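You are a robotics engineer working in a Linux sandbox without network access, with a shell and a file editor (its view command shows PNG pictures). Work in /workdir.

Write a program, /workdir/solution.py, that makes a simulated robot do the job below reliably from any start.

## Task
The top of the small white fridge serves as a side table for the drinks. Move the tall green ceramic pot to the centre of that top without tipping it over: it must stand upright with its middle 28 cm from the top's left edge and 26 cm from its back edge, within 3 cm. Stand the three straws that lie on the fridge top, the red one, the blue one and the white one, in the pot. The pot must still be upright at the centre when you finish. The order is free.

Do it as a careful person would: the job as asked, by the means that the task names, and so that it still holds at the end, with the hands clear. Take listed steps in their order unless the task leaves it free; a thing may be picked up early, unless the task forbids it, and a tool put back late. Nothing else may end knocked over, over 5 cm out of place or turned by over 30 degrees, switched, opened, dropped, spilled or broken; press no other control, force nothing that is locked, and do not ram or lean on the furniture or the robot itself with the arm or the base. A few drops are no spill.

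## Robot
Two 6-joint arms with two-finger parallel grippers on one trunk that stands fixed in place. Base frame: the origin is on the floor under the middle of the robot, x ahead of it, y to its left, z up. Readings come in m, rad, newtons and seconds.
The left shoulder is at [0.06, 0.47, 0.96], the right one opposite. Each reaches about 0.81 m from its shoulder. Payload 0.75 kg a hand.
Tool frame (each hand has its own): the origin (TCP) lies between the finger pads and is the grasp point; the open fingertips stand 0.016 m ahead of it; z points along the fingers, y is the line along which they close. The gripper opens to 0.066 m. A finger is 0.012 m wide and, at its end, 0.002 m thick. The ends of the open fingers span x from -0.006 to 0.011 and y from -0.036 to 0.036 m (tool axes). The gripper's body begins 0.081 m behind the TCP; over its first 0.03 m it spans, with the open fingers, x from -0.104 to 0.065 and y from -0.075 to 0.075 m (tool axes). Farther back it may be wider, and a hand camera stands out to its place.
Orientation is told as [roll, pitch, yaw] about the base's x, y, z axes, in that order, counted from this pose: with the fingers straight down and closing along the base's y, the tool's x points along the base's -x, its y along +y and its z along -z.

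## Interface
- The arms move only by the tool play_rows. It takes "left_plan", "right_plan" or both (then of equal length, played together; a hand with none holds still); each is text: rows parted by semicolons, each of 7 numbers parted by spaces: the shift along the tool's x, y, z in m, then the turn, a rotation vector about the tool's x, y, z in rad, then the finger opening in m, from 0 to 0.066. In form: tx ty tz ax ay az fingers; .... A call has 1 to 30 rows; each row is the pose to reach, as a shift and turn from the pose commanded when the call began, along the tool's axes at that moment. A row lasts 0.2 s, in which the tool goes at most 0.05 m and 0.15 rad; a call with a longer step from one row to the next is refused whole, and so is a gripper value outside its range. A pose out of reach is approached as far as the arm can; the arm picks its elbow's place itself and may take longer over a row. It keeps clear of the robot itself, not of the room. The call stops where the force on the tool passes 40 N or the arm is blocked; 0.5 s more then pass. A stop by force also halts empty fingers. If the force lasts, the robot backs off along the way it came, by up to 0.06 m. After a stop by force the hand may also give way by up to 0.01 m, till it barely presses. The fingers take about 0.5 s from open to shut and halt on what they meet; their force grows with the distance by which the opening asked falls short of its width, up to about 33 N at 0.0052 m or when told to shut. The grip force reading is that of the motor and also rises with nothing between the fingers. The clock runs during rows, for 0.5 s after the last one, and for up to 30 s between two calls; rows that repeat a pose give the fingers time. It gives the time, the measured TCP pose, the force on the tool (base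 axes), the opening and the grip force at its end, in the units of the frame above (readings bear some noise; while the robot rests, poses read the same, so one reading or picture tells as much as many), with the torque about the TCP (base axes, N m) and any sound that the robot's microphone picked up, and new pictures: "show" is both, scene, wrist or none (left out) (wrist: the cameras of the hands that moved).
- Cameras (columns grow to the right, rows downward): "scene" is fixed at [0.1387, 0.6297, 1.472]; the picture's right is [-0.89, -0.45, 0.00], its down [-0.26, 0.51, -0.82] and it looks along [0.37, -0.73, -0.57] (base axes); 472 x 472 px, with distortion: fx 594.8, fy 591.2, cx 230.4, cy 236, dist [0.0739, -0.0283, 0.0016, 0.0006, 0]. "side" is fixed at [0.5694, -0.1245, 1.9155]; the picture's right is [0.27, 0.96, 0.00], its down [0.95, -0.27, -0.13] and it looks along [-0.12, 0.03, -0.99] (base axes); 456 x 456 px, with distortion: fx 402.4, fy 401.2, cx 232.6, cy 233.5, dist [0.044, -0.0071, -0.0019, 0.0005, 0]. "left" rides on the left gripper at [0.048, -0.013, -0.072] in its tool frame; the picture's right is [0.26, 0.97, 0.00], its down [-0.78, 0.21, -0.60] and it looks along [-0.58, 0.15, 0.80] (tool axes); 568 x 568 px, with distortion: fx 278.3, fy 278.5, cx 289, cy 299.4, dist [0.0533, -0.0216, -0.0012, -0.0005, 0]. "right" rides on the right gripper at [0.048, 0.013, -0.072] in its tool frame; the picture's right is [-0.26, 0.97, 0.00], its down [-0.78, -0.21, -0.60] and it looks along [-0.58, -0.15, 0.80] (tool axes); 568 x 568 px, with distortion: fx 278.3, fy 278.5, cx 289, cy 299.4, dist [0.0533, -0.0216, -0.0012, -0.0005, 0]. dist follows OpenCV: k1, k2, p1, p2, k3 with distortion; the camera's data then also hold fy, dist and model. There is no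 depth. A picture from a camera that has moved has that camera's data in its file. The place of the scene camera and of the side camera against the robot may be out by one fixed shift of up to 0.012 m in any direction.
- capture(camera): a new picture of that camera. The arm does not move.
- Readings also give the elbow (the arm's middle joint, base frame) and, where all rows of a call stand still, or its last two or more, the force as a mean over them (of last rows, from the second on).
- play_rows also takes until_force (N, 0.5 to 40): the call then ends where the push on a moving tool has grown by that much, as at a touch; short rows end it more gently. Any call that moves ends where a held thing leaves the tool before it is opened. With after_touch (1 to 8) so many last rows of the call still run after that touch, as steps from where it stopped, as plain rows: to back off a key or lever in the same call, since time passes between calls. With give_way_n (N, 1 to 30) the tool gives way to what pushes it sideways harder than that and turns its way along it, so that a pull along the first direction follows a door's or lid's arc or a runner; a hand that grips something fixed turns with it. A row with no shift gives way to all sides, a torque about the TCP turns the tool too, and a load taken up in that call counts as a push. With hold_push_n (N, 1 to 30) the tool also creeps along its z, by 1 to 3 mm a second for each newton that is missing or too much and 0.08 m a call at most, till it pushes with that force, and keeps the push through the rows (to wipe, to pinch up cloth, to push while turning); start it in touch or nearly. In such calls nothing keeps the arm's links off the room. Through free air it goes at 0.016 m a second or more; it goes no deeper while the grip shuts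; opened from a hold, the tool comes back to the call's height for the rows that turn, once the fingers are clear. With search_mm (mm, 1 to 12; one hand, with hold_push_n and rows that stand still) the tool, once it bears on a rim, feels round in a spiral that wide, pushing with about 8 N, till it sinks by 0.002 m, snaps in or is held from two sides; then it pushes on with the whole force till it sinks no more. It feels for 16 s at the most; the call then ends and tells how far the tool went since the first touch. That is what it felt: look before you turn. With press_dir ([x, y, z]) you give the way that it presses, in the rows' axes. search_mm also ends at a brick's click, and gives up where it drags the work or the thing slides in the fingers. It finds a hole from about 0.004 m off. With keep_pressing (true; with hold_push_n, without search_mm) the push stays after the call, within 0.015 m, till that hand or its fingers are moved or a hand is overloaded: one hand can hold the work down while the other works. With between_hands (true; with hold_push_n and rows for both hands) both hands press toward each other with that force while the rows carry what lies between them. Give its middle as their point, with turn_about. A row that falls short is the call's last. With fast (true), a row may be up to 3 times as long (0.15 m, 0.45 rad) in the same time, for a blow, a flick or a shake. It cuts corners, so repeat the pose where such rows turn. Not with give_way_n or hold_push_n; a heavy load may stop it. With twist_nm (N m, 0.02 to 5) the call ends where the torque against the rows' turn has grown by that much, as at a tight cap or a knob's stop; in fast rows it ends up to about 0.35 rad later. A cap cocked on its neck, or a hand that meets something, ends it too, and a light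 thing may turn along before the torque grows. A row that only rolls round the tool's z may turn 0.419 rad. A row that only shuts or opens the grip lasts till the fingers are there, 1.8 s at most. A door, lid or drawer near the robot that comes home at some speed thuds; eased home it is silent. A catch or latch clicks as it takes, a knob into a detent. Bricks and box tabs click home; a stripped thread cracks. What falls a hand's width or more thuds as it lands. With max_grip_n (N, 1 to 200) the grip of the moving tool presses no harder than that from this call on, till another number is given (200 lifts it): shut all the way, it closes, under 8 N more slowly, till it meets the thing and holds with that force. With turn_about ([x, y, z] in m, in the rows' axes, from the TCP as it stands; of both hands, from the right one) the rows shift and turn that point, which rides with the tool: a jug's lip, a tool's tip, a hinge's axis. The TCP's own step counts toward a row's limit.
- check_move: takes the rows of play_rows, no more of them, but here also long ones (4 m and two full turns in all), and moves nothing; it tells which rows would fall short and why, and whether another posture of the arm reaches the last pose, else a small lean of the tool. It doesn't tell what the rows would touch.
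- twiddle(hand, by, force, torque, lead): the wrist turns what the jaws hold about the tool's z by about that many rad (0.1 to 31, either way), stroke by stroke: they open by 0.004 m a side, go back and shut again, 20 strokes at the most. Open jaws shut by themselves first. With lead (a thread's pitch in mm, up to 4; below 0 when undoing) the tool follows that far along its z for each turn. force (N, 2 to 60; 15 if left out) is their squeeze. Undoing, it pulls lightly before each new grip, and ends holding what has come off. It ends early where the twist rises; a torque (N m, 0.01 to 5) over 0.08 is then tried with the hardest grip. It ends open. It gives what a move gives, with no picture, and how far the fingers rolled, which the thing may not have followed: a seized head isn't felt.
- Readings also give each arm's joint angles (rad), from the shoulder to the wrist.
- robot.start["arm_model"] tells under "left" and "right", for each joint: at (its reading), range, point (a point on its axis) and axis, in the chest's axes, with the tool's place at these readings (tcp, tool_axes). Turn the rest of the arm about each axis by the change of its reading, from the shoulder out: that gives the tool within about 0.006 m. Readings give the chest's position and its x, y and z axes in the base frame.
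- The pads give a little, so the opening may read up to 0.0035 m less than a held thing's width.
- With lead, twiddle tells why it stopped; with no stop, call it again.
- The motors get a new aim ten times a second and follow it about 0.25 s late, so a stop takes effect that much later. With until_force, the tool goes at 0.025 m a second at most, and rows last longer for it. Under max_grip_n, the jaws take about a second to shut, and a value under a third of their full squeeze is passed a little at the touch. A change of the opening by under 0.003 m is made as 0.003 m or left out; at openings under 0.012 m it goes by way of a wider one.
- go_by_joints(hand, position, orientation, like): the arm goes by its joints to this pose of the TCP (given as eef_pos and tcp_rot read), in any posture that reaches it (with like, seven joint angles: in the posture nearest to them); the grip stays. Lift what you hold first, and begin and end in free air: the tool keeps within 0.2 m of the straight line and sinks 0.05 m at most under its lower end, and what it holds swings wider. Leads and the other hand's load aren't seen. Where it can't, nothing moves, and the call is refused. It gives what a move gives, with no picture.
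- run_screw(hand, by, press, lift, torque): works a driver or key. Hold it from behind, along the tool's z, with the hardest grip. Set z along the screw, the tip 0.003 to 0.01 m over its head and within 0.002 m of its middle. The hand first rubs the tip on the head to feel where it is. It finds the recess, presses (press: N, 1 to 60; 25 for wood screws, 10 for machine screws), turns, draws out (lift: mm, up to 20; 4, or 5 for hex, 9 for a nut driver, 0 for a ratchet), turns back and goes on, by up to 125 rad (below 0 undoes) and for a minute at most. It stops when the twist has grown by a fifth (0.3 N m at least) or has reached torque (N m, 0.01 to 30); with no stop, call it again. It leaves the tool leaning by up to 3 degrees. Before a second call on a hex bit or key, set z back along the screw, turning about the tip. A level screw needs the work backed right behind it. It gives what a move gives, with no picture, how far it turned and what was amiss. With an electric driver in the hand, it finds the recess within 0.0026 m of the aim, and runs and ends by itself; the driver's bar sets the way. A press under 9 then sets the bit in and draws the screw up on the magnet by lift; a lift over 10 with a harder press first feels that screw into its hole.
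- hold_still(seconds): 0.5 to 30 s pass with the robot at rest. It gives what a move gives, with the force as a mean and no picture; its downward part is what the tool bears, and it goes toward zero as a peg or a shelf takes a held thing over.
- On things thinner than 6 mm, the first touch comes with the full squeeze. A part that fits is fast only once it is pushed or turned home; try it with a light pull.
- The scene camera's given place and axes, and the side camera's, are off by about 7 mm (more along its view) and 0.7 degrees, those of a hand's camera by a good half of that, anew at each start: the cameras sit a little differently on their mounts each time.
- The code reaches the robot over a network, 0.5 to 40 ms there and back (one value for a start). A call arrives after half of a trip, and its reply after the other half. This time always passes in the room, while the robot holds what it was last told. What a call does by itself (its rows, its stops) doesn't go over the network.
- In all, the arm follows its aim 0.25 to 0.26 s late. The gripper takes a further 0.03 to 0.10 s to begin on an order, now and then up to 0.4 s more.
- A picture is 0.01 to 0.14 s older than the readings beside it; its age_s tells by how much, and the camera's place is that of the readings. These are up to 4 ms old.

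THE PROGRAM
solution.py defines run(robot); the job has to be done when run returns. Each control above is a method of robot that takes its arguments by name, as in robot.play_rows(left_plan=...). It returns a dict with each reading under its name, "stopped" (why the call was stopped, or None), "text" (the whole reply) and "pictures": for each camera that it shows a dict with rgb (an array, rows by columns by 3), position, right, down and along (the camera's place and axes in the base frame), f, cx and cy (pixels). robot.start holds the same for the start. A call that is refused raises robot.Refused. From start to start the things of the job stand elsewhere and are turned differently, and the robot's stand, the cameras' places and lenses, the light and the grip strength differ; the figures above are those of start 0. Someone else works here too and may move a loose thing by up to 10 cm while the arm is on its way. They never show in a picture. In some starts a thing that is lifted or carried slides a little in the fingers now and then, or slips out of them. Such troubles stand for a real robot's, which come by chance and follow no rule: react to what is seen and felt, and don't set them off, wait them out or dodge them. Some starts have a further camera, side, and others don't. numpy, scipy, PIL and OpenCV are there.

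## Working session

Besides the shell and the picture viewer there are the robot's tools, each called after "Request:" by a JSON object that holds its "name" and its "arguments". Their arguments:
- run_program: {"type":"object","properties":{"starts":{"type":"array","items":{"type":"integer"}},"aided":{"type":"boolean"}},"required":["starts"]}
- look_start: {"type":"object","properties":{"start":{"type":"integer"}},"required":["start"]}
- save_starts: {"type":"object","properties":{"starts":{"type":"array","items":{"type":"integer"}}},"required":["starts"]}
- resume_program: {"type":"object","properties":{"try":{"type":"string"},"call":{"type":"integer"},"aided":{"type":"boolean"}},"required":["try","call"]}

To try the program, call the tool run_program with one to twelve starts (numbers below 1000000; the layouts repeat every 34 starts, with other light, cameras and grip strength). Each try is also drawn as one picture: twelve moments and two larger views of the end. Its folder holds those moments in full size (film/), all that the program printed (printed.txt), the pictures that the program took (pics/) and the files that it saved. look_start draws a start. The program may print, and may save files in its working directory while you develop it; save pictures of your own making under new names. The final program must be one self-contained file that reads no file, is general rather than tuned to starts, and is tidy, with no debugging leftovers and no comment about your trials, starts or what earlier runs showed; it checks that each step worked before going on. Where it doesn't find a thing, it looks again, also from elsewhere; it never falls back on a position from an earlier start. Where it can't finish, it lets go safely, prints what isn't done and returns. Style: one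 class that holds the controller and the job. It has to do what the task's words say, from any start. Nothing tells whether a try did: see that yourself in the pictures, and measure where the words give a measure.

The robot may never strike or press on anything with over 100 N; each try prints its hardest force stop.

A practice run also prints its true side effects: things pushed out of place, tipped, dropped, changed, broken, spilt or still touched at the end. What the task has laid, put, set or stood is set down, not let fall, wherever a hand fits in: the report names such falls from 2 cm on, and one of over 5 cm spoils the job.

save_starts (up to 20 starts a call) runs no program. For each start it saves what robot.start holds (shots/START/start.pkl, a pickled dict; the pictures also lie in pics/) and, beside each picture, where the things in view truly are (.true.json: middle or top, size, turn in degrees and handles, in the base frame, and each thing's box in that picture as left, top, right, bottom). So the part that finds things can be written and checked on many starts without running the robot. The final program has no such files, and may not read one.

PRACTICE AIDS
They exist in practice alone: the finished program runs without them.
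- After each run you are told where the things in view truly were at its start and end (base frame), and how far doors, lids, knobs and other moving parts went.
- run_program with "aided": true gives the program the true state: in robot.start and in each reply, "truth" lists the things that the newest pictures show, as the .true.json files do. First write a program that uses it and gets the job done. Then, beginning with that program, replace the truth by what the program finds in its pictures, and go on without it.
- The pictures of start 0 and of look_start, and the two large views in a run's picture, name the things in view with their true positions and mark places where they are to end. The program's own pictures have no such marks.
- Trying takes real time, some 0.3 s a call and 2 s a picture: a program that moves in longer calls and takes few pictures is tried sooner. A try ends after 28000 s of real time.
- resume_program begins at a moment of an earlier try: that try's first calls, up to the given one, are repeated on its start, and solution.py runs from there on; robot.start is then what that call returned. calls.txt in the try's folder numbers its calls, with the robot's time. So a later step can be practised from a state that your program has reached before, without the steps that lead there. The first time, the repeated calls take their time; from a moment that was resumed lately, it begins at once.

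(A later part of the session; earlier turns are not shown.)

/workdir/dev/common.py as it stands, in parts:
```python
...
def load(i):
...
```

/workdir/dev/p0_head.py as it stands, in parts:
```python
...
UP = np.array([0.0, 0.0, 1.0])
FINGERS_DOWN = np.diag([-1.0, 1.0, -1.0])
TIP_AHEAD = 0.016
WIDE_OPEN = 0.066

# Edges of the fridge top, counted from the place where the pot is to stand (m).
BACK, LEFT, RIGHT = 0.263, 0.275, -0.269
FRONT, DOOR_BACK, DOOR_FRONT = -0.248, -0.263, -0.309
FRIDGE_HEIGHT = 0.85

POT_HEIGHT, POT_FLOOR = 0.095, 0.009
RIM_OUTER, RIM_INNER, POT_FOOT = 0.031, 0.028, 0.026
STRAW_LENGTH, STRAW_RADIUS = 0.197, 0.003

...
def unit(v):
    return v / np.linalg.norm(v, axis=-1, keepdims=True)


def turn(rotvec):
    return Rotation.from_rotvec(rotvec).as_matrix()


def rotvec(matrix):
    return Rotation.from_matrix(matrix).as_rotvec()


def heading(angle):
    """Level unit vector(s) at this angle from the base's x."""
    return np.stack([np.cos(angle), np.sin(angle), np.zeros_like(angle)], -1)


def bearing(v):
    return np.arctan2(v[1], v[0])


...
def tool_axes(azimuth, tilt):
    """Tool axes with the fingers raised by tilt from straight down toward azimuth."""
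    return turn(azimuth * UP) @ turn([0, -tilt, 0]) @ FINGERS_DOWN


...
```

```bash
cd /workdir; cat dev/e2.py; ls runs; ls runs/004_start4; cat runs/004_start4/printed.txt | cut -c1-260 | head -80; cat runs/004_start4/calls.txt | cut -c1-200 | head -20
```

```text
def lookat(h,eye,target):
    d=np.array(target)-eye; az=np.arctan2(d[1],d[0]); el=np.arctan2(np.hypot(d[0],d[1]),-d[2])
    R=tool(az,el-np.radians(36))
    return np.array(eye)-R@np.array([.048,-.013 if h=='left' else .013,-.072]),R
def run(robot):
    b=B(robot); D=np.radians; trace=[]
    def rep(h,tag):
        trace.append((tag,h,b.cmd[h],{k:v for k,v in b.last.items() if k not in('pictures','text','truth')}))
    b.rep=rep
    b.move('left',[.30,.35,1.12],tool(0,0))
    b.move('right',[.40,-.15,1.15],tool(D(20),D(-10))); b.snap('right','over')
    b.move('right',[.48,-.22,1.05],tool(0,0,D(-90)))
    b.move('right',[.52,-.22,.98],tool(0,0,D(-179.9)) ,g=.066); b.snap('right','mid')
    b.move('right',[.52,-.22,.90],g=.028,hold=2); b.snap('right','low')
    for z in np.arange(.88,.838,-.004):
        b.move('right',[.52,-.22,z],tag='touch')
        L=b.last; print('z %.3f'%z,L['right_eef_pos'],L['right_tcp_rot'],L['right_force'])
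        if L['right_eef_pos'][2]-z>.02: break
    b.snap('right','touch')
    b.move('right',[.52,-.22,z+.008],tag='ease')
    b.move('right',g=0,max_grip_n=12,tag='close'); L=b.last; print('closed',L['right_eef_pos'],L['right_grip_width'],L['right_grasp_force']); b.snap('right','closed')
    b.move('right',[.52,-.22,1.0]); L=b.last; print('up',L['right_eef_pos'],L['right_grip_width'],L['right_grasp_force']); b.snap('right','up')
    b.move('right',[.50,-.20,1.10],tool(D(32),0,D(-90)))
    b.move('right',[.54,-.16,1.14],tool(D(55),D(45),D(-45)))
    b.move('right',[.6,-.06,1.13],tool(D(57),D(88),0)); L=b.last; print('over',L['right_eef_pos'],L['right_grip_width'],L['right_joint angles']); b.snap('right','place'); b.snap('scene','place')
    for az in(-80,-45,-15):
        eye=np.array([.6,-.06,1.14])-.3*np.array([np.cos(D(az)),np.sin(D(az)),0])
        b.move('left',*lookat('left',eye,[.6,-.06,1.01])); b.snap('left','obs%d'%az); print(b.last['stopped'],b.last['left_joint angles'])
    b.move('left',[.30,.35,1.15],tool(0,0))
    for d in [(0,0,-.03),(0,0,-.003),(0,0,-.003),(0,0,.005),(0,0,.01),(0,0,.01),(0,0,.003),(.003,0,0),(.003,0,0),(.01,0,0),(-.003,0,0),(-.003,0,0),(-.01,0,0),(0,.003,0),(0,.003,0),(0,-.003,0),(0,-.003,0)]:
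        b.move('right',b.cmd['right'][0]+d,tag='small')
    b.move('right',[.54,-.16,1.14],tool(D(55),D(45),D(-45)))
    b.move('right',[.50,-.20,1.10],tool(D(32),0,D(-90)))
    b.move('right',[.52,-.22,.98],tool(0,0,D(-179.9)))
    b.move('right',[.52,-.22,.865]); b.move('right',g=.03); b.move('right',[.52,-.22,1.0])
    b.save(); pickle.dump(trace,open('trace.pkl','wb'))
003_start4
004_start4
004_start9
calls.txt
film
film.png
log.pkl
pics
printed.txt
solution.py
trace.pkl
z 0.880 [0.5155, -0.24, 0.87] [-0.018, 0.044, 3.068] [3.8, 1.5, 6.2]
z 0.876 [0.5155, -0.2397, 0.8671] [-0.019, 0.045, 3.068] [0.0, -0.7, 13.0]
z 0.872 [0.516, -0.2396, 0.867] [-0.019, 0.049, 3.068] [-0.1, -0.1, 13.1]
z 0.868 [0.5168, -0.2394, 0.8665] [-0.021, 0.052, 3.07] [2.1, 0.3, 22.5]
z 0.864 [0.5169, -0.2394, 0.8664] [-0.025, 0.056, 3.07] [-0.6, 0.4, 23.7]
z 0.860 [0.5171, -0.2393, 0.8663] [-0.025, 0.057, 3.072] [-5.6, -1.2, 28.1]
z 0.856 [0.5173, -0.2393, 0.8661] [-0.026, 0.061, 3.073] [-3.5, -1.0, 32.3]
z 0.852 [0.5174, -0.2392, 0.866] [-0.028, 0.063, 3.077] [-8.2, -2.0, 38.1]
z 0.848 [0.5166, -0.2401, 0.8669] [-0.028, 0.059, 3.082] [-2.1, -1.3, 2.6]
z 0.844 [0.5186, -0.2389, 0.8671] [-0.035, 0.068, 3.081] [0.6, 0.1, 2.8]
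closed [0.5164, -0.2404, 0.8676] 0.0 18.0
up [0.5078, -0.243, 1.0] 0.0 17.7
over [0.5843, -0.0934, 1.163] 0.0 [0.489, 0.375, 0.0, 1.393, 1.997, 0.497, -2.094]
None [0.414, 0.785, 0.0, 0.26, 0.394, 1.766, -0.756]
None [0.78, 0.269, 0.0, 1.197, -0.047, 1.211, 0.07]
None [1.11, 0.609, 0.0, 0.621, -0.419, 1.614, 0.833]
1 3.0 s play_rows
2 4.3 s play_rows
3 4.4 s capture
4 6.9 s play_rows
5 10.0 s play_rows
6 10.1 s capture
7 11.6 s play_rows
8 11.7 s capture
9 12.4 s play_rows
10 13.2 s play_rows
11 13.9 s play_rows
12 14.6 s play_rows
13 15.4 s play_rows
14 16.1 s play_rows
15 16.8 s play_rows
16 17.6 s play_rows
17 18.5 s play_rows
18 19.4 s play_rows
19 19.4 s capture
20 20.1 s play_rows
```

View /workdir/start0/pics/000_scene.png

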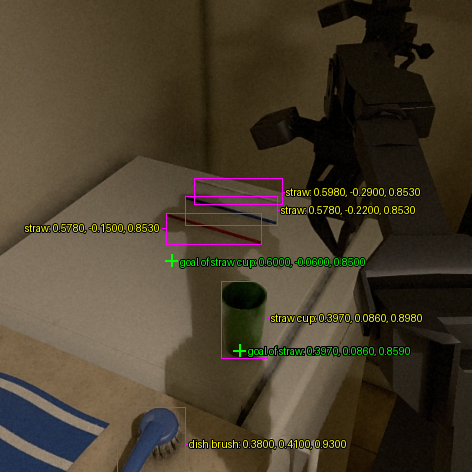

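View /workdir/start0/pics/000_side.png

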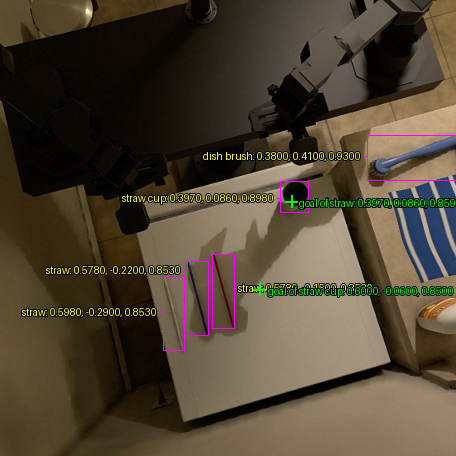

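```bash
cd /workdir/dev; python3 -B -c "
from common import *
np.set_printoptions(suppress=True,linewidth=200,precision=4)
s,T=load(0)
print(s.keys())
for h in('left','right'):
    m=s['arm_model'][h]
    for k,v in m.items(): print(h,k,np.array(v).tolist())
print(s['pictures']['left'].keys())
for i in range(0,40):
    s,T=load(i); print(i,s['chest position'],np.round(s['pictures']['scene']['position'],2),'side' in s['pictures'],np.round(T['top'],3),np.round(T.get('cup',[0,0,0]),3),np.round(s['left_eef_pos'],2),np.round(s['right_eef_pos'],2))
"; nproc; free -g | head -2
```

```text
dict_keys(['stopped', 'text', 't', 'left_eef_pos', 'left_tcp_rot', 'left_force', 'left_moment', 'left_grip_width', 'left_grasp_force', 'left_joint angles', 'left_elbow', 'right_eef_pos', 'right_tcp_rot', 'right_force', 'right_moment', 'right_grip_width', 'right_grasp_force', 'right_joint angles', 'right_elbow', 'chest position', 'chest axes', 'pictures', 'arm_model'])
left at [1.0643, 0.38223, 0.0, 0.97477, 0.00052, 1.79717, 1.06291]
left range [[-3.05433, 3.05433], [-1.81514, 1.22173], [0.0, 0.0], [0.03491, 3.10669], [-3.05433, 3.05433], [-1.8326, 2.19911], [-3.05433, 3.05433]]
left point [[0.06, 0.47, -0.048], [0.06, 0.47, 0.0], [0.06, 0.47, 0.0], [0.1411, 0.3238, 0.2561], [0.2359, 0.1529, 0.2986], [0.2833, 0.0675, 0.3198], [0.2826, 0.0686, 0.215]]
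left axis [[0.0, 0.0, -1.0], [0.8745, 0.4851, 0.0], [0.0, 0.0, 0.0], [0.8745, 0.4851, 0.0], [-0.474, 0.8546, -0.2121], [0.8745, 0.485, -0.0005], [0.0065, -0.0107, 0.9999]]
left slides [False, False, False, False, False, False, False]
left tcp [0.2821, 0.0696, 0.12]
left tool_axes [[-1.0, 0.0007, 0.0057], [0.0008, 0.9999, 0.0107], [-0.0057, 0.0107, -0.9999]]
right at [0.66864, -0.02077, 0.0, 1.40377, -0.00035, 1.76907, 0.66672]
right range [[-3.05433, 3.05433], [-1.81514, 1.22173], [0.0, 0.0], [0.03491, 3.10669], [-3.05433, 3.05433], [-1.8326, 2.19911], [-3.05433, 3.05433]]
right point [[0.06, -0.47, -0.0481], [0.06, -0.47, 0.0], [0.06, -0.47, 0.0], [0.1018, -0.437, 0.3012], [0.256, -0.3152, 0.3385], [0.3331, -0.2542, 0.3572], [0.3322, -0.2549, 0.2524]]
right axis [[0.0, 0.0, 1.0], [-0.6199, 0.7846, 0.0], [0.0, 0.0, 0.0], [-0.6199, 0.7846, 0.0], [0.7708, 0.609, 0.1867], [-0.6199, 0.7847, -0.0003], [-0.008, -0.0067, -0.9999]]
right slides [False, False, False, False, False, False, False]
right tcp [0.3316, -0.2556, 0.1575]
right tool_axes [[-1.0, -0.0011, 0.0072], [-0.0012, 1.0, -0.0067], [-0.0072, -0.0067, -1.0]]
dict_keys(['position', 'right', 'down', 'along', 'f', 'cx', 'cy', 'fy', 'dist', 'model', 'age_s', 'rgb'])
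0 [0.0, -0.0001, 0.9601] [0.14 0.63 1.47] True [ 0.6  -0.06  0.85] [0.397 0.086 0.898] [0.28 0.07 1.08] [ 0.33 -0.26  1.12]
1 [-0.0, 0.0, 0.9599] [0.25 0.56 1.61] True [ 0.6  -0.06  0.85] [ 0.411 -0.057  0.898] [0.28 0.06 1.04] [ 0.28 -0.22  1.13]
2 [-0.0001, -0.0, 0.9599] [ 0.56 -0.43  1.85] True [ 0.6  -0.06  0.85] [ 0.541 -0.004  0.898] [0.37 0.66 1.07] [ 0.28 -0.22  1.14]
3 [0.0001, 0.0001, 0.96] [0.2  1.1  1.99] True [ 0.6  -0.06  0.85] [ 0.46  -0.035  0.898] [0.38 0.65 1.03] [ 0.33 -0.26  1.11]
4 [0.0, 0.0001, 0.96] [0.56 0.97 1.71] True [ 0.6  -0.06  0.85] [0.444 0.138 0.898] [0.36 0.68 1.03] [ 0.36 -0.22  1.05]
5 [0.0001, -0.0, 0.9599] [0.24 0.94 1.62] True [ 0.6  -0.06  0.85] [0.592 0.115 0.898] [0.36 0.68 1.03] [ 0.32 -0.16  1.07]
6 [-0.0, 0.0, 0.9602] [0.34 0.54 1.64] True [ 0.6  -0.06  0.85] [0.453 0.053 0.898] [0.28 0.08 1.11] [ 0.29 -0.2   1.12]
7 [-0.0, 0.0001, 0.96] [0.19 0.73 1.79] True [ 0.6  -0.06  0.85] [0.548 0.079 0.898] [0.36 0.67 1.03] [ 0.41 -0.26  1.05]
8 [0.0, -0.0001, 0.9599] [ 0.15 -0.4   1.77] True [ 0.6  -0.06  0.85] [0.516 0.101 0.898] [0.36 0.67 1.03] [ 0.31 -0.16  1.05]
9 [-0.0002, 0.0, 0.9601] [0.76 1.11 2.04] True [ 0.6  -0.06  0.85] [0.431 0.142 0.898] [0.36 0.68 1.04] [ 0.37 -0.25  1.05]
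10 [-0.0, 0.0001, 0.96] [0.22 1.02 2.04] True [ 0.6  -0.06  0.85] [0.531 0.03  0.898] [0.37 0.66 1.03] [ 0.28 -0.22  1.16]
11 [-0.0, 0.0, 0.9601] [0.31 0.41 1.74] True [ 0.6  -0.06  0.85] [ 0.427 -0.058  0.898] [0.29 0.03 1.04] [ 0.31 -0.28  1.15]
12 [0.0001, -0.0, 0.9599] [0.36 0.78 1.82] True [ 0.6  -0.16  0.85] [ 0.411 -0.034  0.898] [ 0.29 -0.01  1.04] [ 0.4  -0.42  1.11]
13 [-0.0, 0.0002, 0.9599] [0.56 0.54 1.64] True [ 0.6  -0.06  0.85] [0.487 0.084 0.898] [0.33 0.12 1.04] [ 0.31 -0.18  1.07]
14 [0.0002, -0.0001, 0.96] [0.66 0.91 1.74] True [ 0.6  -0.06  0.85] [0.526 0.142 0.898] [0.36 0.68 1.04] [ 0.32 -0.16  1.07]
15 [0.0001, -0.0, 0.9602] [0.45 1.21 1.97] True [ 0.6  -0.01  0.85] [0.511 0.234 0.898] [0.33 0.71 1.03] [ 0.33 -0.12  1.04]
16 [0.0, 0.0001, 0.96] [0.5  0.84 1.8 ] True [ 0.6  -0.01  0.85] [0.574 0.108 0.898] [0.35 0.69 1.03] [ 0.39 -0.23  1.05]
17 [0.0, 0.0002, 0.9599] [0.68 0.87 1.75] True [ 0.6  -0.11  0.85] [0.433 0.08  0.898] [0.29 0.05 1.04] [ 0.33 -0.26  1.11]
18 [-0.0001, 0.0001, 0.9601] [0.2  1.04 2.03] True [ 0.6  -0.06  0.85] [0.59  0.119 0.898] [0.36 0.68 1.03] [ 0.31 -0.17  1.07]
19 [0.0002, -0.0, 0.96] [0.21 0.83 1.74] True [ 0.6  -0.06  0.85] [0.569 0.151 0.898] [0.35 0.68 1.04] [ 0.3  -0.19  1.11]
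20 [0.0, 0.0001, 0.9601] [0.66 0.62 1.54] True [ 0.6  -0.06  0.85] [0.496 0.002 0.898] [0.28 0.08 1.1 ] [ 0.29 -0.21  1.13]
21 [-0.0, 0.0001, 0.96] [0.33 0.52 1.68] True [ 0.6  -0.06  0.85] [ 0.403 -0.068  0.898] [0.29 0.05 1.07] [ 0.39 -0.28  1.05]
22 [-0.0, 0.0001, 0.9599] [ 0.33 -0.41  1.84] True [ 0.6  -0.06  0.85] [0.513 0.158 0.898] [0.35 0.68 1.03] [ 0.31 -0.16  1.09]
23 [-0.0001, 0.0, 0.9599] [0.2  0.62 1.46] True [ 0.6  -0.06  0.85] [0.463 0.13  0.898] [0.27 0.1  1.09] [ 0.31 -0.17  1.05]
24 [0.0, 0.0001, 0.96] [ 0.62 -0.56  1.71] True [ 0.6  -0.06  0.85] [0.611 0.055 0.898] [0.28 0.09 1.07] [ 0.31 -0.17  1.05]
25 [0.0002, 0.0001, 0.9601] [0.29 0.99 1.63] True [ 0.6  -0.11  0.85] [0.411 0.095 0.898] [0.38 0.65 1.03] [ 0.35 -0.24  1.08]
26 [0.0002, -0.0, 0.9602] [0.72 0.61 1.59] True [ 0.6  -0.06  0.85] [0.377 0.136 0.898] [0.28 0.07 1.04] [ 0.34 -0.25  1.08]
27 [0.0001, -0.0002, 0.9601] [0.12 0.81 1.75] True [ 0.6  -0.06  0.85] [0.451 0.087 0.898] [0.36 0.67 1.03] [ 0.31 -0.17  1.12]
28 [-0.0002, 0.0, 0.9598] [0.23 0.98 2.07] True [ 0.6  -0.06  0.85] [0.599 0.052 0.898] [0.36 0.67 1.03] [ 0.31 -0.16  1.07]
29 [0.0001, 0.0, 0.9599] [0.72 0.55 1.63] True [ 0.6  -0.06  0.85] [0.453 0.133 0.898] [0.33 0.13 1.05] [ 0.36 -0.22  1.05]
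30 [0.0003, 0.0002, 0.9602] [0.15 0.92 1.58] True [ 0.6  -0.11  0.85] [0.506 0.064 0.898] [0.38 0.65 1.03] [ 0.41 -0.34  1.07]
31 [0.0001, -0.0, 0.9601] [0.26 0.71 1.85] True [ 0.6  -0.16  0.85] [0.454 0.038 0.898] [0.39 0.62 1.03] [ 0.35 -0.35  1.07]
32 [-0.0, -0.0, 0.9601] [ 0.34 -0.49  1.76] True [ 0.6  -0.06  0.85] [0.619 0.046 0.898] [0.36 0.67 1.03] [ 0.31 -0.18  1.1 ]
33 [0.0001, -0.0001, 0.9598] [0.33 0.76 1.84] True [ 0.6  -0.06  0.85] [0.563 0.16  0.898] [0.35 0.69 1.04] [ 0.29 -0.2   1.11]
34 [-0.0, -0.0, 0.9601] [ 0.74 -0.55  1.74] True [ 0.6  -0.06  0.85] [0.397 0.086 0.898] [0.28 0.06 1.04] [ 0.3  -0.18  1.13]
35 [-0.0001, 0.0, 0.9601] [0.25 0.84 1.83] True [ 0.6  -0.06  0.85] [ 0.411 -0.057  0.898] [0.29 0.02 1.04] [ 0.29 -0.2   1.14]
36 [-0.0, 0.0, 0.9599] [0.38 1.05 2.04] True [ 0.6  -0.06  0.85] [ 0.541 -0.004  0.898] [0.37 0.66 1.05] [ 0.36 -0.21  1.05]
37 [-0.0001, 0.0002, 0.96] [0.62 0.6  1.58] True [ 0.6  -0.06  0.85] [ 0.46  -0.035  0.898] [0.29 0.05 1.04] [ 0.38 -0.27  1.05]
38 [0.0, 0.0001, 0.9599] [0.55 0.93 1.75] True [ 0.6  -0.06  0.85] [0.444 0.138 0.898] [0.36 0.68 1.03] [ 0.43 -0.29  1.05]
39 [0.0, 0.0, 0.9599] [ 0.13 -0.43  1.71] True [ 0.6  -0.06  0.85] [0.592 0.115 0.898] [0.36 0.68 1.04] [ 0.32 -0.16  1.05]
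2
               total        used        free      shared  buff/cache   available
Mem:               3           0           3           0           0           3
```

```bash
cd /workdir/dev
cat > p3_arm.py <<'EOF'
# ---------------------------------------------------------------- the arms

def make_arm(start, hand):
    """Links, joint ranges and camera mount of one arm, with the state that the controller keeps."""
    model = start["arm_model"][hand]
    shoulder, elbow, wrist = np.array(model["point"])[[1, 3, 5]]
    sense = np.sign(model["axis"][0][2])
    upper = elbow - shoulder
    tcp, axes = read_pose(start, hand)
    return SimpleNamespace(
        name=hand, sense=sense, shoulder=shoulder + start["chest position"],
        upper=np.linalg.norm(upper), fore=np.linalg.norm(wrist - elbow), hand=np.linalg.norm(model["tcp"] - wrist),
        crank=np.arctan2(upper @ heading(sense * model["at"][0]), upper[2]) - model["at"][1],
        limits=np.array(model["range"])[JOINTS].T, mount=(start["pictures"][hand]["position"] - tcp) @ axes,
        aim=read_joints(start, hand), lag=np.array(FRICTION_LAG), opening=WIDE_OPEN, load=None)


def read_pose(reading, hand):
    axes = Rotation.from_euler("xyz", reading[hand + "_tcp_rot"]).as_matrix() @ FINGERS_DOWN
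    return np.array(reading[hand + "_eef_pos"], float), axes


def read_joints(reading, hand):
    return np.array(reading[hand + "_joint angles"], float)[JOINTS]


def forward(arm, q):
    """The TCP and the tool's axes at these joint angles."""
    waist = about_z(arm.sense * q[0])
    upper, fore = waist @ about_y(q[1] + arm.crank), waist @ about_y(q[1] + q[2])
    axes = fore @ about_z(arm.sense * q[3]) @ about_y(q[4]) @ about_z(arm.sense * q[5])
    return arm.shoulder + arm.upper * upper[:, 2] + arm.fore * fore[:, 2] + arm.hand * axes[:, 2], axes


def inverse(arm, tcp, axes, slack=1.0):
    """Joint angles for a pose, or None. slack scales the room kept to full stretch, limits and a straight wrist."""
    wrist = tcp - arm.hand * axes[:, 2] - arm.shoulder
    span = np.linalg.norm(wrist)
    if not 0.2 < span < arm.upper + arm.fore - 0.003 - 0.018 * slack:
        return None
    slope, waist = np.arccos(wrist[2] / span), bearing(wrist)
    upper = slope - np.arccos((arm.upper ** 2 + span ** 2 - arm.fore ** 2) / (2 * arm.upper * span))
    fore = slope + np.arccos((arm.fore ** 2 + span ** 2 - arm.upper ** 2) / (2 * arm.fore * span))
    rest = (about_z(waist) @ about_y(fore)).T @ axes
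    q = np.array([arm.sense * waist, upper - arm.crank, fore - upper + arm.crank,
                  arm.sense * bearing(rest[:, 2]), np.arccos(np.clip(rest[2, 2], -1, 1)),
                  arm.sense * np.arctan2(rest[2, 1], -rest[2, 0])])
    room = 0.015 + 0.07 * slack
    inside = np.all((q > arm.limits[0] + room) & (q < arm.limits[1] - room))
    return q if inside and q[4] > 0.1 + 0.25 * slack else None


def reaches(arm, *poses):
    return all(inverse(arm, *pose) is not None for pose in poses)


def raised(pose, height):
    return pose[0] + height * UP, pose[1]


def drawn_back(pose, distance):
    return pose[0] - distance * pose[1][:, 2], pose[1]


def between(first, second, share):
    return first[0] + share * (second[0] - first[0]), turn(share * rotvec(second[1] @ first[1].T)) @ first[1]


def gap(first, second):
    """Distance and angle between two poses."""
    return np.array([np.linalg.norm(second[0] - first[0]), np.linalg.norm(rotvec(second[1] @ first[1].T))])


def looking_pose(arm, eye, target, roll=0.0):
    """The pose that puts the hand's camera at eye, with target in the half of its picture clear of the fingers."""
    sight = unit(target - eye)
    axes = tool_axes(bearing(sight), np.arccos(-sight[2])) @ about_z(roll) @ about_y(0.22)
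    return eye - axes @ arm.mount, axes


def rim_grasp(arm, rim, tilt, side):
    """The pose for pinching the pot's wall at the rim, on its left (side 1) or right as the shoulder sees it."""
    axes = tool_axes(bearing(rim - arm.shoulder), tilt)
    depth = np.interp(tilt, np.radians([0, 48]), [0.012, 0.001])
    return rim + side * (RIM_INNER + RIM_OUTER) / 2 * axes[:, 1] - depth * UP - 0.003 * axes[:, 2], axes


def straw_grasp(ends, inset, tilt, skew):
    """The pose for pinching a lying straw inset from its first end; the tool's x points to the other end."""
    along = unit(ends[1] - ends[0])
    axes = tool_axes(bearing(along) + skew, tilt) @ about_z(np.pi)
    return ends[0] + inset * along - (TIP_AHEAD - STRAW_RADIUS) * axes[:, 2] + 0.006 * abs(np.sin(tilt)) * UP, axes


def straw_pose(held, tip, direction, azimuth):
    """The pose, with the fingers toward azimuth, that lays a held straw along direction with its lower end at tip."""
    own = unit(held[1] - held[0])
    across = heading(azimuth + np.pi / 2)
    axes = Rotation.align_vectors([direction, across], [own, [0, 1, 0]], [100, 1])[0].as_matrix()
    return tip - axes @ held[1], axes


EOF
python3 - <<'EOF'
import re
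s=open('/workdir/dev/p0_head.py').read()
s=s.replace('''WIDE_OPEN = 0.066
''','''WIDE_OPEN = 0.066
JOINTS = [0, 1, 3, 4, 5, 6]  # the readings that belong to moving joints
# How far each joint rests behind its aim after moving up, and after moving down (rad); refined as it moves.
FRICTION_LAG = [[0.002, 0.018, 0.006, 0.005, 0.010, 0.007], [-0.002, -0.025, -0.020, -0.005, -0.010, -0.007]]
# Points on the gripper's body, on its wrist and on the fingers (tool frame).
HAND_POINTS = np.array(
    [(x, y, z) for x in np.linspace(-0.104, 0.065, 8) for y in np.linspace(-0.075, 0.075, 7) for z in (-0.081, -0.111)]
    + [(x, y, -0.2) for x in (-0.05, 0, 0.05) for y in (-0.05, 0, 0.05)]
    + [(0, y * width, z) for y in (-1, 0, 1) for width, z in ((0.05, -0.05), (0.03, -0.02), (0.018, TIP_AHEAD))])
''')
s=s.replace('''def rotvec(matrix):''','''def about_y(angle):
    c, s = np.cos(angle), np.sin(angle)
    return np.array([[c, 0, s], [0, 1, 0], [-s, 0, c]])


def about_z(angle):
    c, s = np.cos(angle), np.sin(angle)
    return np.array([[c, -s, 0], [s, c, 0], [0, 0, 1]])


def rotvec(matrix):''')
s=s.replace("return turn(azimuth * UP) @ turn([0, -tilt, 0]) @ FINGERS_DOWN","return about_z(azimuth) @ about_y(-tilt) @ FINGERS_DOWN")
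open('/workdir/dev/p0_head.py','w').write(s)
EOF
cat > parts.py <<'EOF'
import sys
sys.dont_write_bytecode=True
PARTS=['p0_head.py','p1_view.py','p2_things.py','p3_arm.py','p4_job.py']
def source(n=5): return ''.join(open('/workdir/dev/'+p).read() for p in PARTS[:n])
EOF
cat > t_kin.py <<'EOF'
from parts import source
from common import load
exec(source(4))
np.set_printoptions(suppress=True,linewidth=200,precision=3)
s,T=load(0); D=np.radians
L,R=make_arm(s,'left'),make_arm(s,'right')
print(vars(R))
for a in(L,R):
    p=read_pose(s,a.name); print(gap(p,forward(a,a.aim)),inverse(a,*p)-a.aim)
for ty in(-.16,-.06,-.01):
    top=np.array([.6,ty,.85]); rim=top+POT_HEIGHT*UP
    print('top',ty)
    for side in(1,-1):
        for t in range(0,60,2):
            g=rim_grasp(R,rim,D(t),side)
            if reaches(R,g,raised(g,.02),drawn_back(g,.1)): print(' pot tilt',side,t,inverse(R,*g)); break
    for name,c in(('red',(-.022,-.09)),('blue',(-.022,-.16)),('white',(-.002,-.23))):
        ends=top+np.array([[c[0]-.0985,c[1],.003],[c[0]+.0985,c[1],.003]])
        ok=[t for t in range(0,35,5) if reaches(R,*(lambda g:(g,drawn_back(g,.1),raised(g,.04)))(straw_grasp(ends,.04,D(t),0)))]
        print(' ',name,ok)
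    for t in(0,10,15,20,25,30):
        g=straw_grasp(ends,.04,D(t),0); held=(ends-g[0])@g[1]; ok=[]
        for off in range(-40,50,10):
            az=bearing(rim-R.shoulder)+D(off)
            h=straw_pose(held,rim+.025*UP,-UP,az); f=straw_pose(held,top+.013*UP-.008*heading(az),unit(-UP-.19*heading(az)),az)
            if reaches(R,h,f,between(h,f,.5),drawn_back(f,.06)): ok.append(off)
        print('  place tilt',t,ok)
    for az in(-5,-15,-60,-75,-85):
        for roll in(0,-90,90):
            ok=[]
            for dist in(.24,.28,.32):
              for h in(.1,.15,.2):
                eye=rim-dist*heading(D(az))+h*UP
                q=inverse(L,*looking_pose(L,eye,rim+.07*UP,D(roll)))
                if q is not None: ok.append((dist,h))
            print('  obs',az,roll,ok)
EOF
python3 -B t_kin.py
```

```text
{'name': 'right', 'sense': np.float64(1.0), 'shoulder': array([ 0.06, -0.47,  0.96]), 'upper': np.float64(0.3058719993722865), 'fore': np.float64(0.30008587104360646), 'hand': np.float64(0.1997105405330425), 'crank': np.float64(0.19577515868319123), 'limits': array([[-3.054, -1.815,  0.035, -3.054, -1.833, -3.054],
       [ 3.054,  1.222,  3.107,  3.054,  2.199,  3.054]]), 'mount': array([ 0.048,  0.012, -0.072]), 'aim': array([ 0.668, -0.021,  1.403,  0.   ,  1.77 ,  0.667]), 'lag': array([[ 0.002,  0.018,  0.006,  0.005,  0.01 ,  0.007],
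       [-0.002, -0.025, -0.02 , -0.005, -0.01 , -0.007]]), 'opening': 0.066, 'load': None}
[0.001 0.003] [-0.     0.001 -0.002 -0.001 -0.002 -0.001]
[0.    0.002] [ 0.001  0.     0.001 -0.001 -0.002 -0.   ]
top -0.16
 pot tilt 1 22 [ 0.575  0.749  0.867 -0.022  1.143  0.059]
 pot tilt -1 22 [ 0.467  0.749  0.867  0.022  1.143 -0.059]
  red [0, 5, 10, 15, 20, 25, 30]
  blue [0, 5, 10, 15, 20, 25, 30]
  white [5, 10, 15, 20, 25, 30]
  place tilt 0 [-40, -30, -20, -10, 10, 20, 30, 40]
  place tilt 10 [-40, -30, -20, 20, 30, 40]
  place tilt 15 [-40, -30, -20, 20, 30, 40]
  place tilt 20 [-40, -30, -20, 20, 30, 40]
  place tilt 25 [-40, -30, -20, -10, 0, 10, 20, 30, 40]
  place tilt 30 [-40, -30, -20, -10, 0, 10, 20, 30, 40]
  obs -5 0 []
  obs -5 -90 [(0.24, 0.1), (0.28, 0.1), (0.32, 0.1), (0.32, 0.2)]
  obs -5 90 []
  obs -15 0 [(0.28, 0.1), (0.32, 0.1), (0.32, 0.15)]
  obs -15 -90 [(0.24, 0.1), (0.24, 0.2), (0.28, 0.1), (0.28, 0.2), (0.32, 0.1), (0.32, 0.15)]
  obs -15 90 []
  obs -60 0 [(0.24, 0.1), (0.24, 0.15), (0.28, 0.1), (0.28, 0.15), (0.28, 0.2), (0.32, 0.1), (0.32, 0.15), (0.32, 0.2)]
  obs -60 -90 [(0.24, 0.1), (0.24, 0.15), (0.24, 0.2), (0.28, 0.1), (0.28, 0.15), (0.28, 0.2), (0.32, 0.1), (0.32, 0.15), (0.32, 0.2)]
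  obs -60 90 [(0.24, 0.2)]
  obs -75 0 [(0.24, 0.1), (0.28, 0.1), (0.28, 0.15), (0.32, 0.1), (0.32, 0.15)]
  obs -75 -90 [(0.28, 0.1), (0.28, 0.15), (0.32, 0.1), (0.32, 0.15), (0.32, 0.2)]
  obs -75 90 [(0.24, 0.1), (0.24, 0.15), (0.24, 0.2), (0.28, 0.1), (0.28, 0.2), (0.32, 0.1), (0.32, 0.15), (0.32, 0.2)]
  obs -85 0 [(0.32, 0.1)]
  obs -85 -90 []
  obs -85 90 [(0.24, 0.1), (0.24, 0.15), (0.28, 0.1), (0.28, 0.2), (0.32, 0.1), (0.32, 0.2)]
top -0.06
 pot tilt 1 36 [ 0.702  0.82   0.803 -0.04   0.89   0.068]
 pot tilt -1 36 [ 0.597  0.82   0.803  0.04   0.89  -0.068]
  red [5, 10, 15, 20, 25, 30]
  blue [0, 5, 10, 15, 20, 25, 30]
  white [0, 5, 10, 15, 20, 25, 30]
  place tilt 0 [-40, -30, -20, 20, 30, 40]
  place tilt 10 [-40, -30, -20, 20, 30, 40]
  place tilt 15 [-40, -30, -20, 20, 30, 40]
  place tilt 20 [-30, -20, -10, 10, 20, 30]
  place tilt 25 [-30, -20, -10, 0, 10, 20, 30]
  place tilt 30 [-20, -10, 0, 10, 20]
  obs -5 0 [(0.24, 0.1), (0.28, 0.1), (0.28, 0.15), (0.32, 0.1), (0.32, 0.15), (0.32, 0.2)]
  obs -5 -90 [(0.24, 0.1), (0.24, 0.15), (0.24, 0.2), (0.28, 0.1), (0.28, 0.15), (0.32, 0.1), (0.32, 0.15)]
  obs -5 90 []
  obs -15 0 [(0.24, 0.1), (0.24, 0.15), (0.28, 0.1), (0.28, 0.15), (0.28, 0.2), (0.32, 0.1), (0.32, 0.15), (0.32, 0.2)]
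  obs -15 -90 [(0.24, 0.1), (0.24, 0.15), (0.24, 0.2), (0.28, 0.1), (0.28, 0.15), (0.32, 0.1), (0.32, 0.15)]
  obs -15 90 [(0.24, 0.1), (0.24, 0.15), (0.28, 0.1), (0.28, 0.15), (0.28, 0.2), (0.32, 0.1), (0.32, 0.15), (0.32, 0.2)]
  obs -60 0 [(0.24, 0.1), (0.24, 0.15), (0.24, 0.2), (0.28, 0.1), (0.28, 0.15), (0.28, 0.2), (0.32, 0.1), (0.32, 0.15), (0.32, 0.2)]
  obs -60 -90 [(0.24, 0.1), (0.24, 0.15), (0.24, 0.2), (0.28, 0.1), (0.28, 0.15), (0.28, 0.2), (0.32, 0.1), (0.32, 0.15), (0.32, 0.2)]
  obs -60 90 [(0.24, 0.1), (0.24, 0.2), (0.28, 0.1), (0.32, 0.1)]
  obs -75 0 [(0.24, 0.1), (0.24, 0.15), (0.28, 0.1), (0.28, 0.15), (0.28, 0.2), (0.32, 0.1), (0.32, 0.15), (0.32, 0.2)]
  obs -75 -90 [(0.24, 0.1), (0.24, 0.15), (0.28, 0.1), (0.28, 0.15), (0.28, 0.2), (0.32, 0.1), (0.32, 0.15), (0.32, 0.2)]
  obs -75 90 [(0.24, 0.1), (0.24, 0.2), (0.28, 0.1), (0.28, 0.15), (0.28, 0.2), (0.32, 0.1), (0.32, 0.15)]
  obs -85 0 [(0.24, 0.1), (0.28, 0.1), (0.32, 0.1), (0.32, 0.15)]
  obs -85 -90 []
  obs -85 90 [(0.24, 0.1), (0.24, 0.2), (0.28, 0.1), (0.28, 0.15), (0.32, 0.1), (0.32, 0.15)]
top -0.01
 pot tilt 1 46 [ 0.758  0.856  0.807 -0.06   0.678  0.083]
 pot tilt -1 46 [ 0.653  0.856  0.807  0.06   0.678 -0.083]
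  red [10, 15, 20, 25, 30]
  blue [5, 10, 15, 20, 25, 30]
  white [0, 5, 10, 15, 20, 25, 30]
  place tilt 0 [-30, -20, 20, 30]
  place tilt 10 [-30, -20, 20, 30]
  place tilt 15 [-20, 20]
  place tilt 20 [-20, -10, 0, 10, 20]
  place tilt 25 [0]
  place tilt 30 []
  obs -5 0 [(0.24, 0.1), (0.24, 0.15), (0.28, 0.1), (0.28, 0.15), (0.28, 0.2), (0.32, 0.1), (0.32, 0.15), (0.32, 0.2)]
  obs -5 -90 [(0.24, 0.1), (0.24, 0.15), (0.28, 0.1), (0.28, 0.15), (0.32, 0.1), (0.32, 0.15)]
  obs -5 90 [(0.24, 0.1), (0.28, 0.1), (0.28, 0.15), (0.32, 0.1), (0.32, 0.15), (0.32, 0.2)]
  obs -15 0 [(0.24, 0.1), (0.24, 0.15), (0.24, 0.2), (0.28, 0.1), (0.28, 0.15), (0.28, 0.2), (0.32, 0.1), (0.32, 0.15), (0.32, 0.2)]
  obs -15 -90 [(0.24, 0.1), (0.24, 0.15), (0.24, 0.2), (0.28, 0.1), (0.28, 0.15), (0.32, 0.1), (0.32, 0.15)]
  obs -15 90 [(0.24, 0.1), (0.24, 0.15), (0.24, 0.2), (0.28, 0.1), (0.28, 0.15), (0.28, 0.2), (0.32, 0.1), (0.32, 0.15), (0.32, 0.2)]
  obs -60 0 [(0.24, 0.1), (0.24, 0.15), (0.24, 0.2), (0.28, 0.1), (0.28, 0.15), (0.28, 0.2), (0.32, 0.1), (0.32, 0.15), (0.32, 0.2)]
  obs -60 -90 [(0.24, 0.1), (0.24, 0.15), (0.24, 0.2), (0.28, 0.1), (0.28, 0.15), (0.28, 0.2), (0.32, 0.1), (0.32, 0.15), (0.32, 0.2)]
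  obs -60 90 [(0.24, 0.1), (0.24, 0.2), (0.28, 0.1), (0.32, 0.1), (0.32, 0.15)]
  obs -75 0 [(0.24, 0.1), (0.24, 0.15), (0.28, 0.1), (0.28, 0.15), (0.28, 0.2), (0.32, 0.1), (0.32, 0.15), (0.32, 0.2)]
  obs -75 -90 [(0.24, 0.1), (0.24, 0.15), (0.24, 0.2), (0.28, 0.1), (0.28, 0.15), (0.28, 0.2), (0.32, 0.1), (0.32, 0.15), (0.32, 0.2)]
  obs -75 90 [(0.24, 0.1), (0.24, 0.15), (0.24, 0.2), (0.28, 0.1), (0.28, 0.15), (0.32, 0.1), (0.32, 0.15)]
  obs -85 0 [(0.24, 0.1), (0.28, 0.1), (0.28, 0.15), (0.32, 0.1), (0.32, 0.15)]
  obs -85 -90 [(0.32, 0.1)]
  obs -85 90 [(0.24, 0.1), (0.24, 0.2), (0.28, 0.1), (0.28, 0.15), (0.32, 0.1), (0.32, 0.15)]
```

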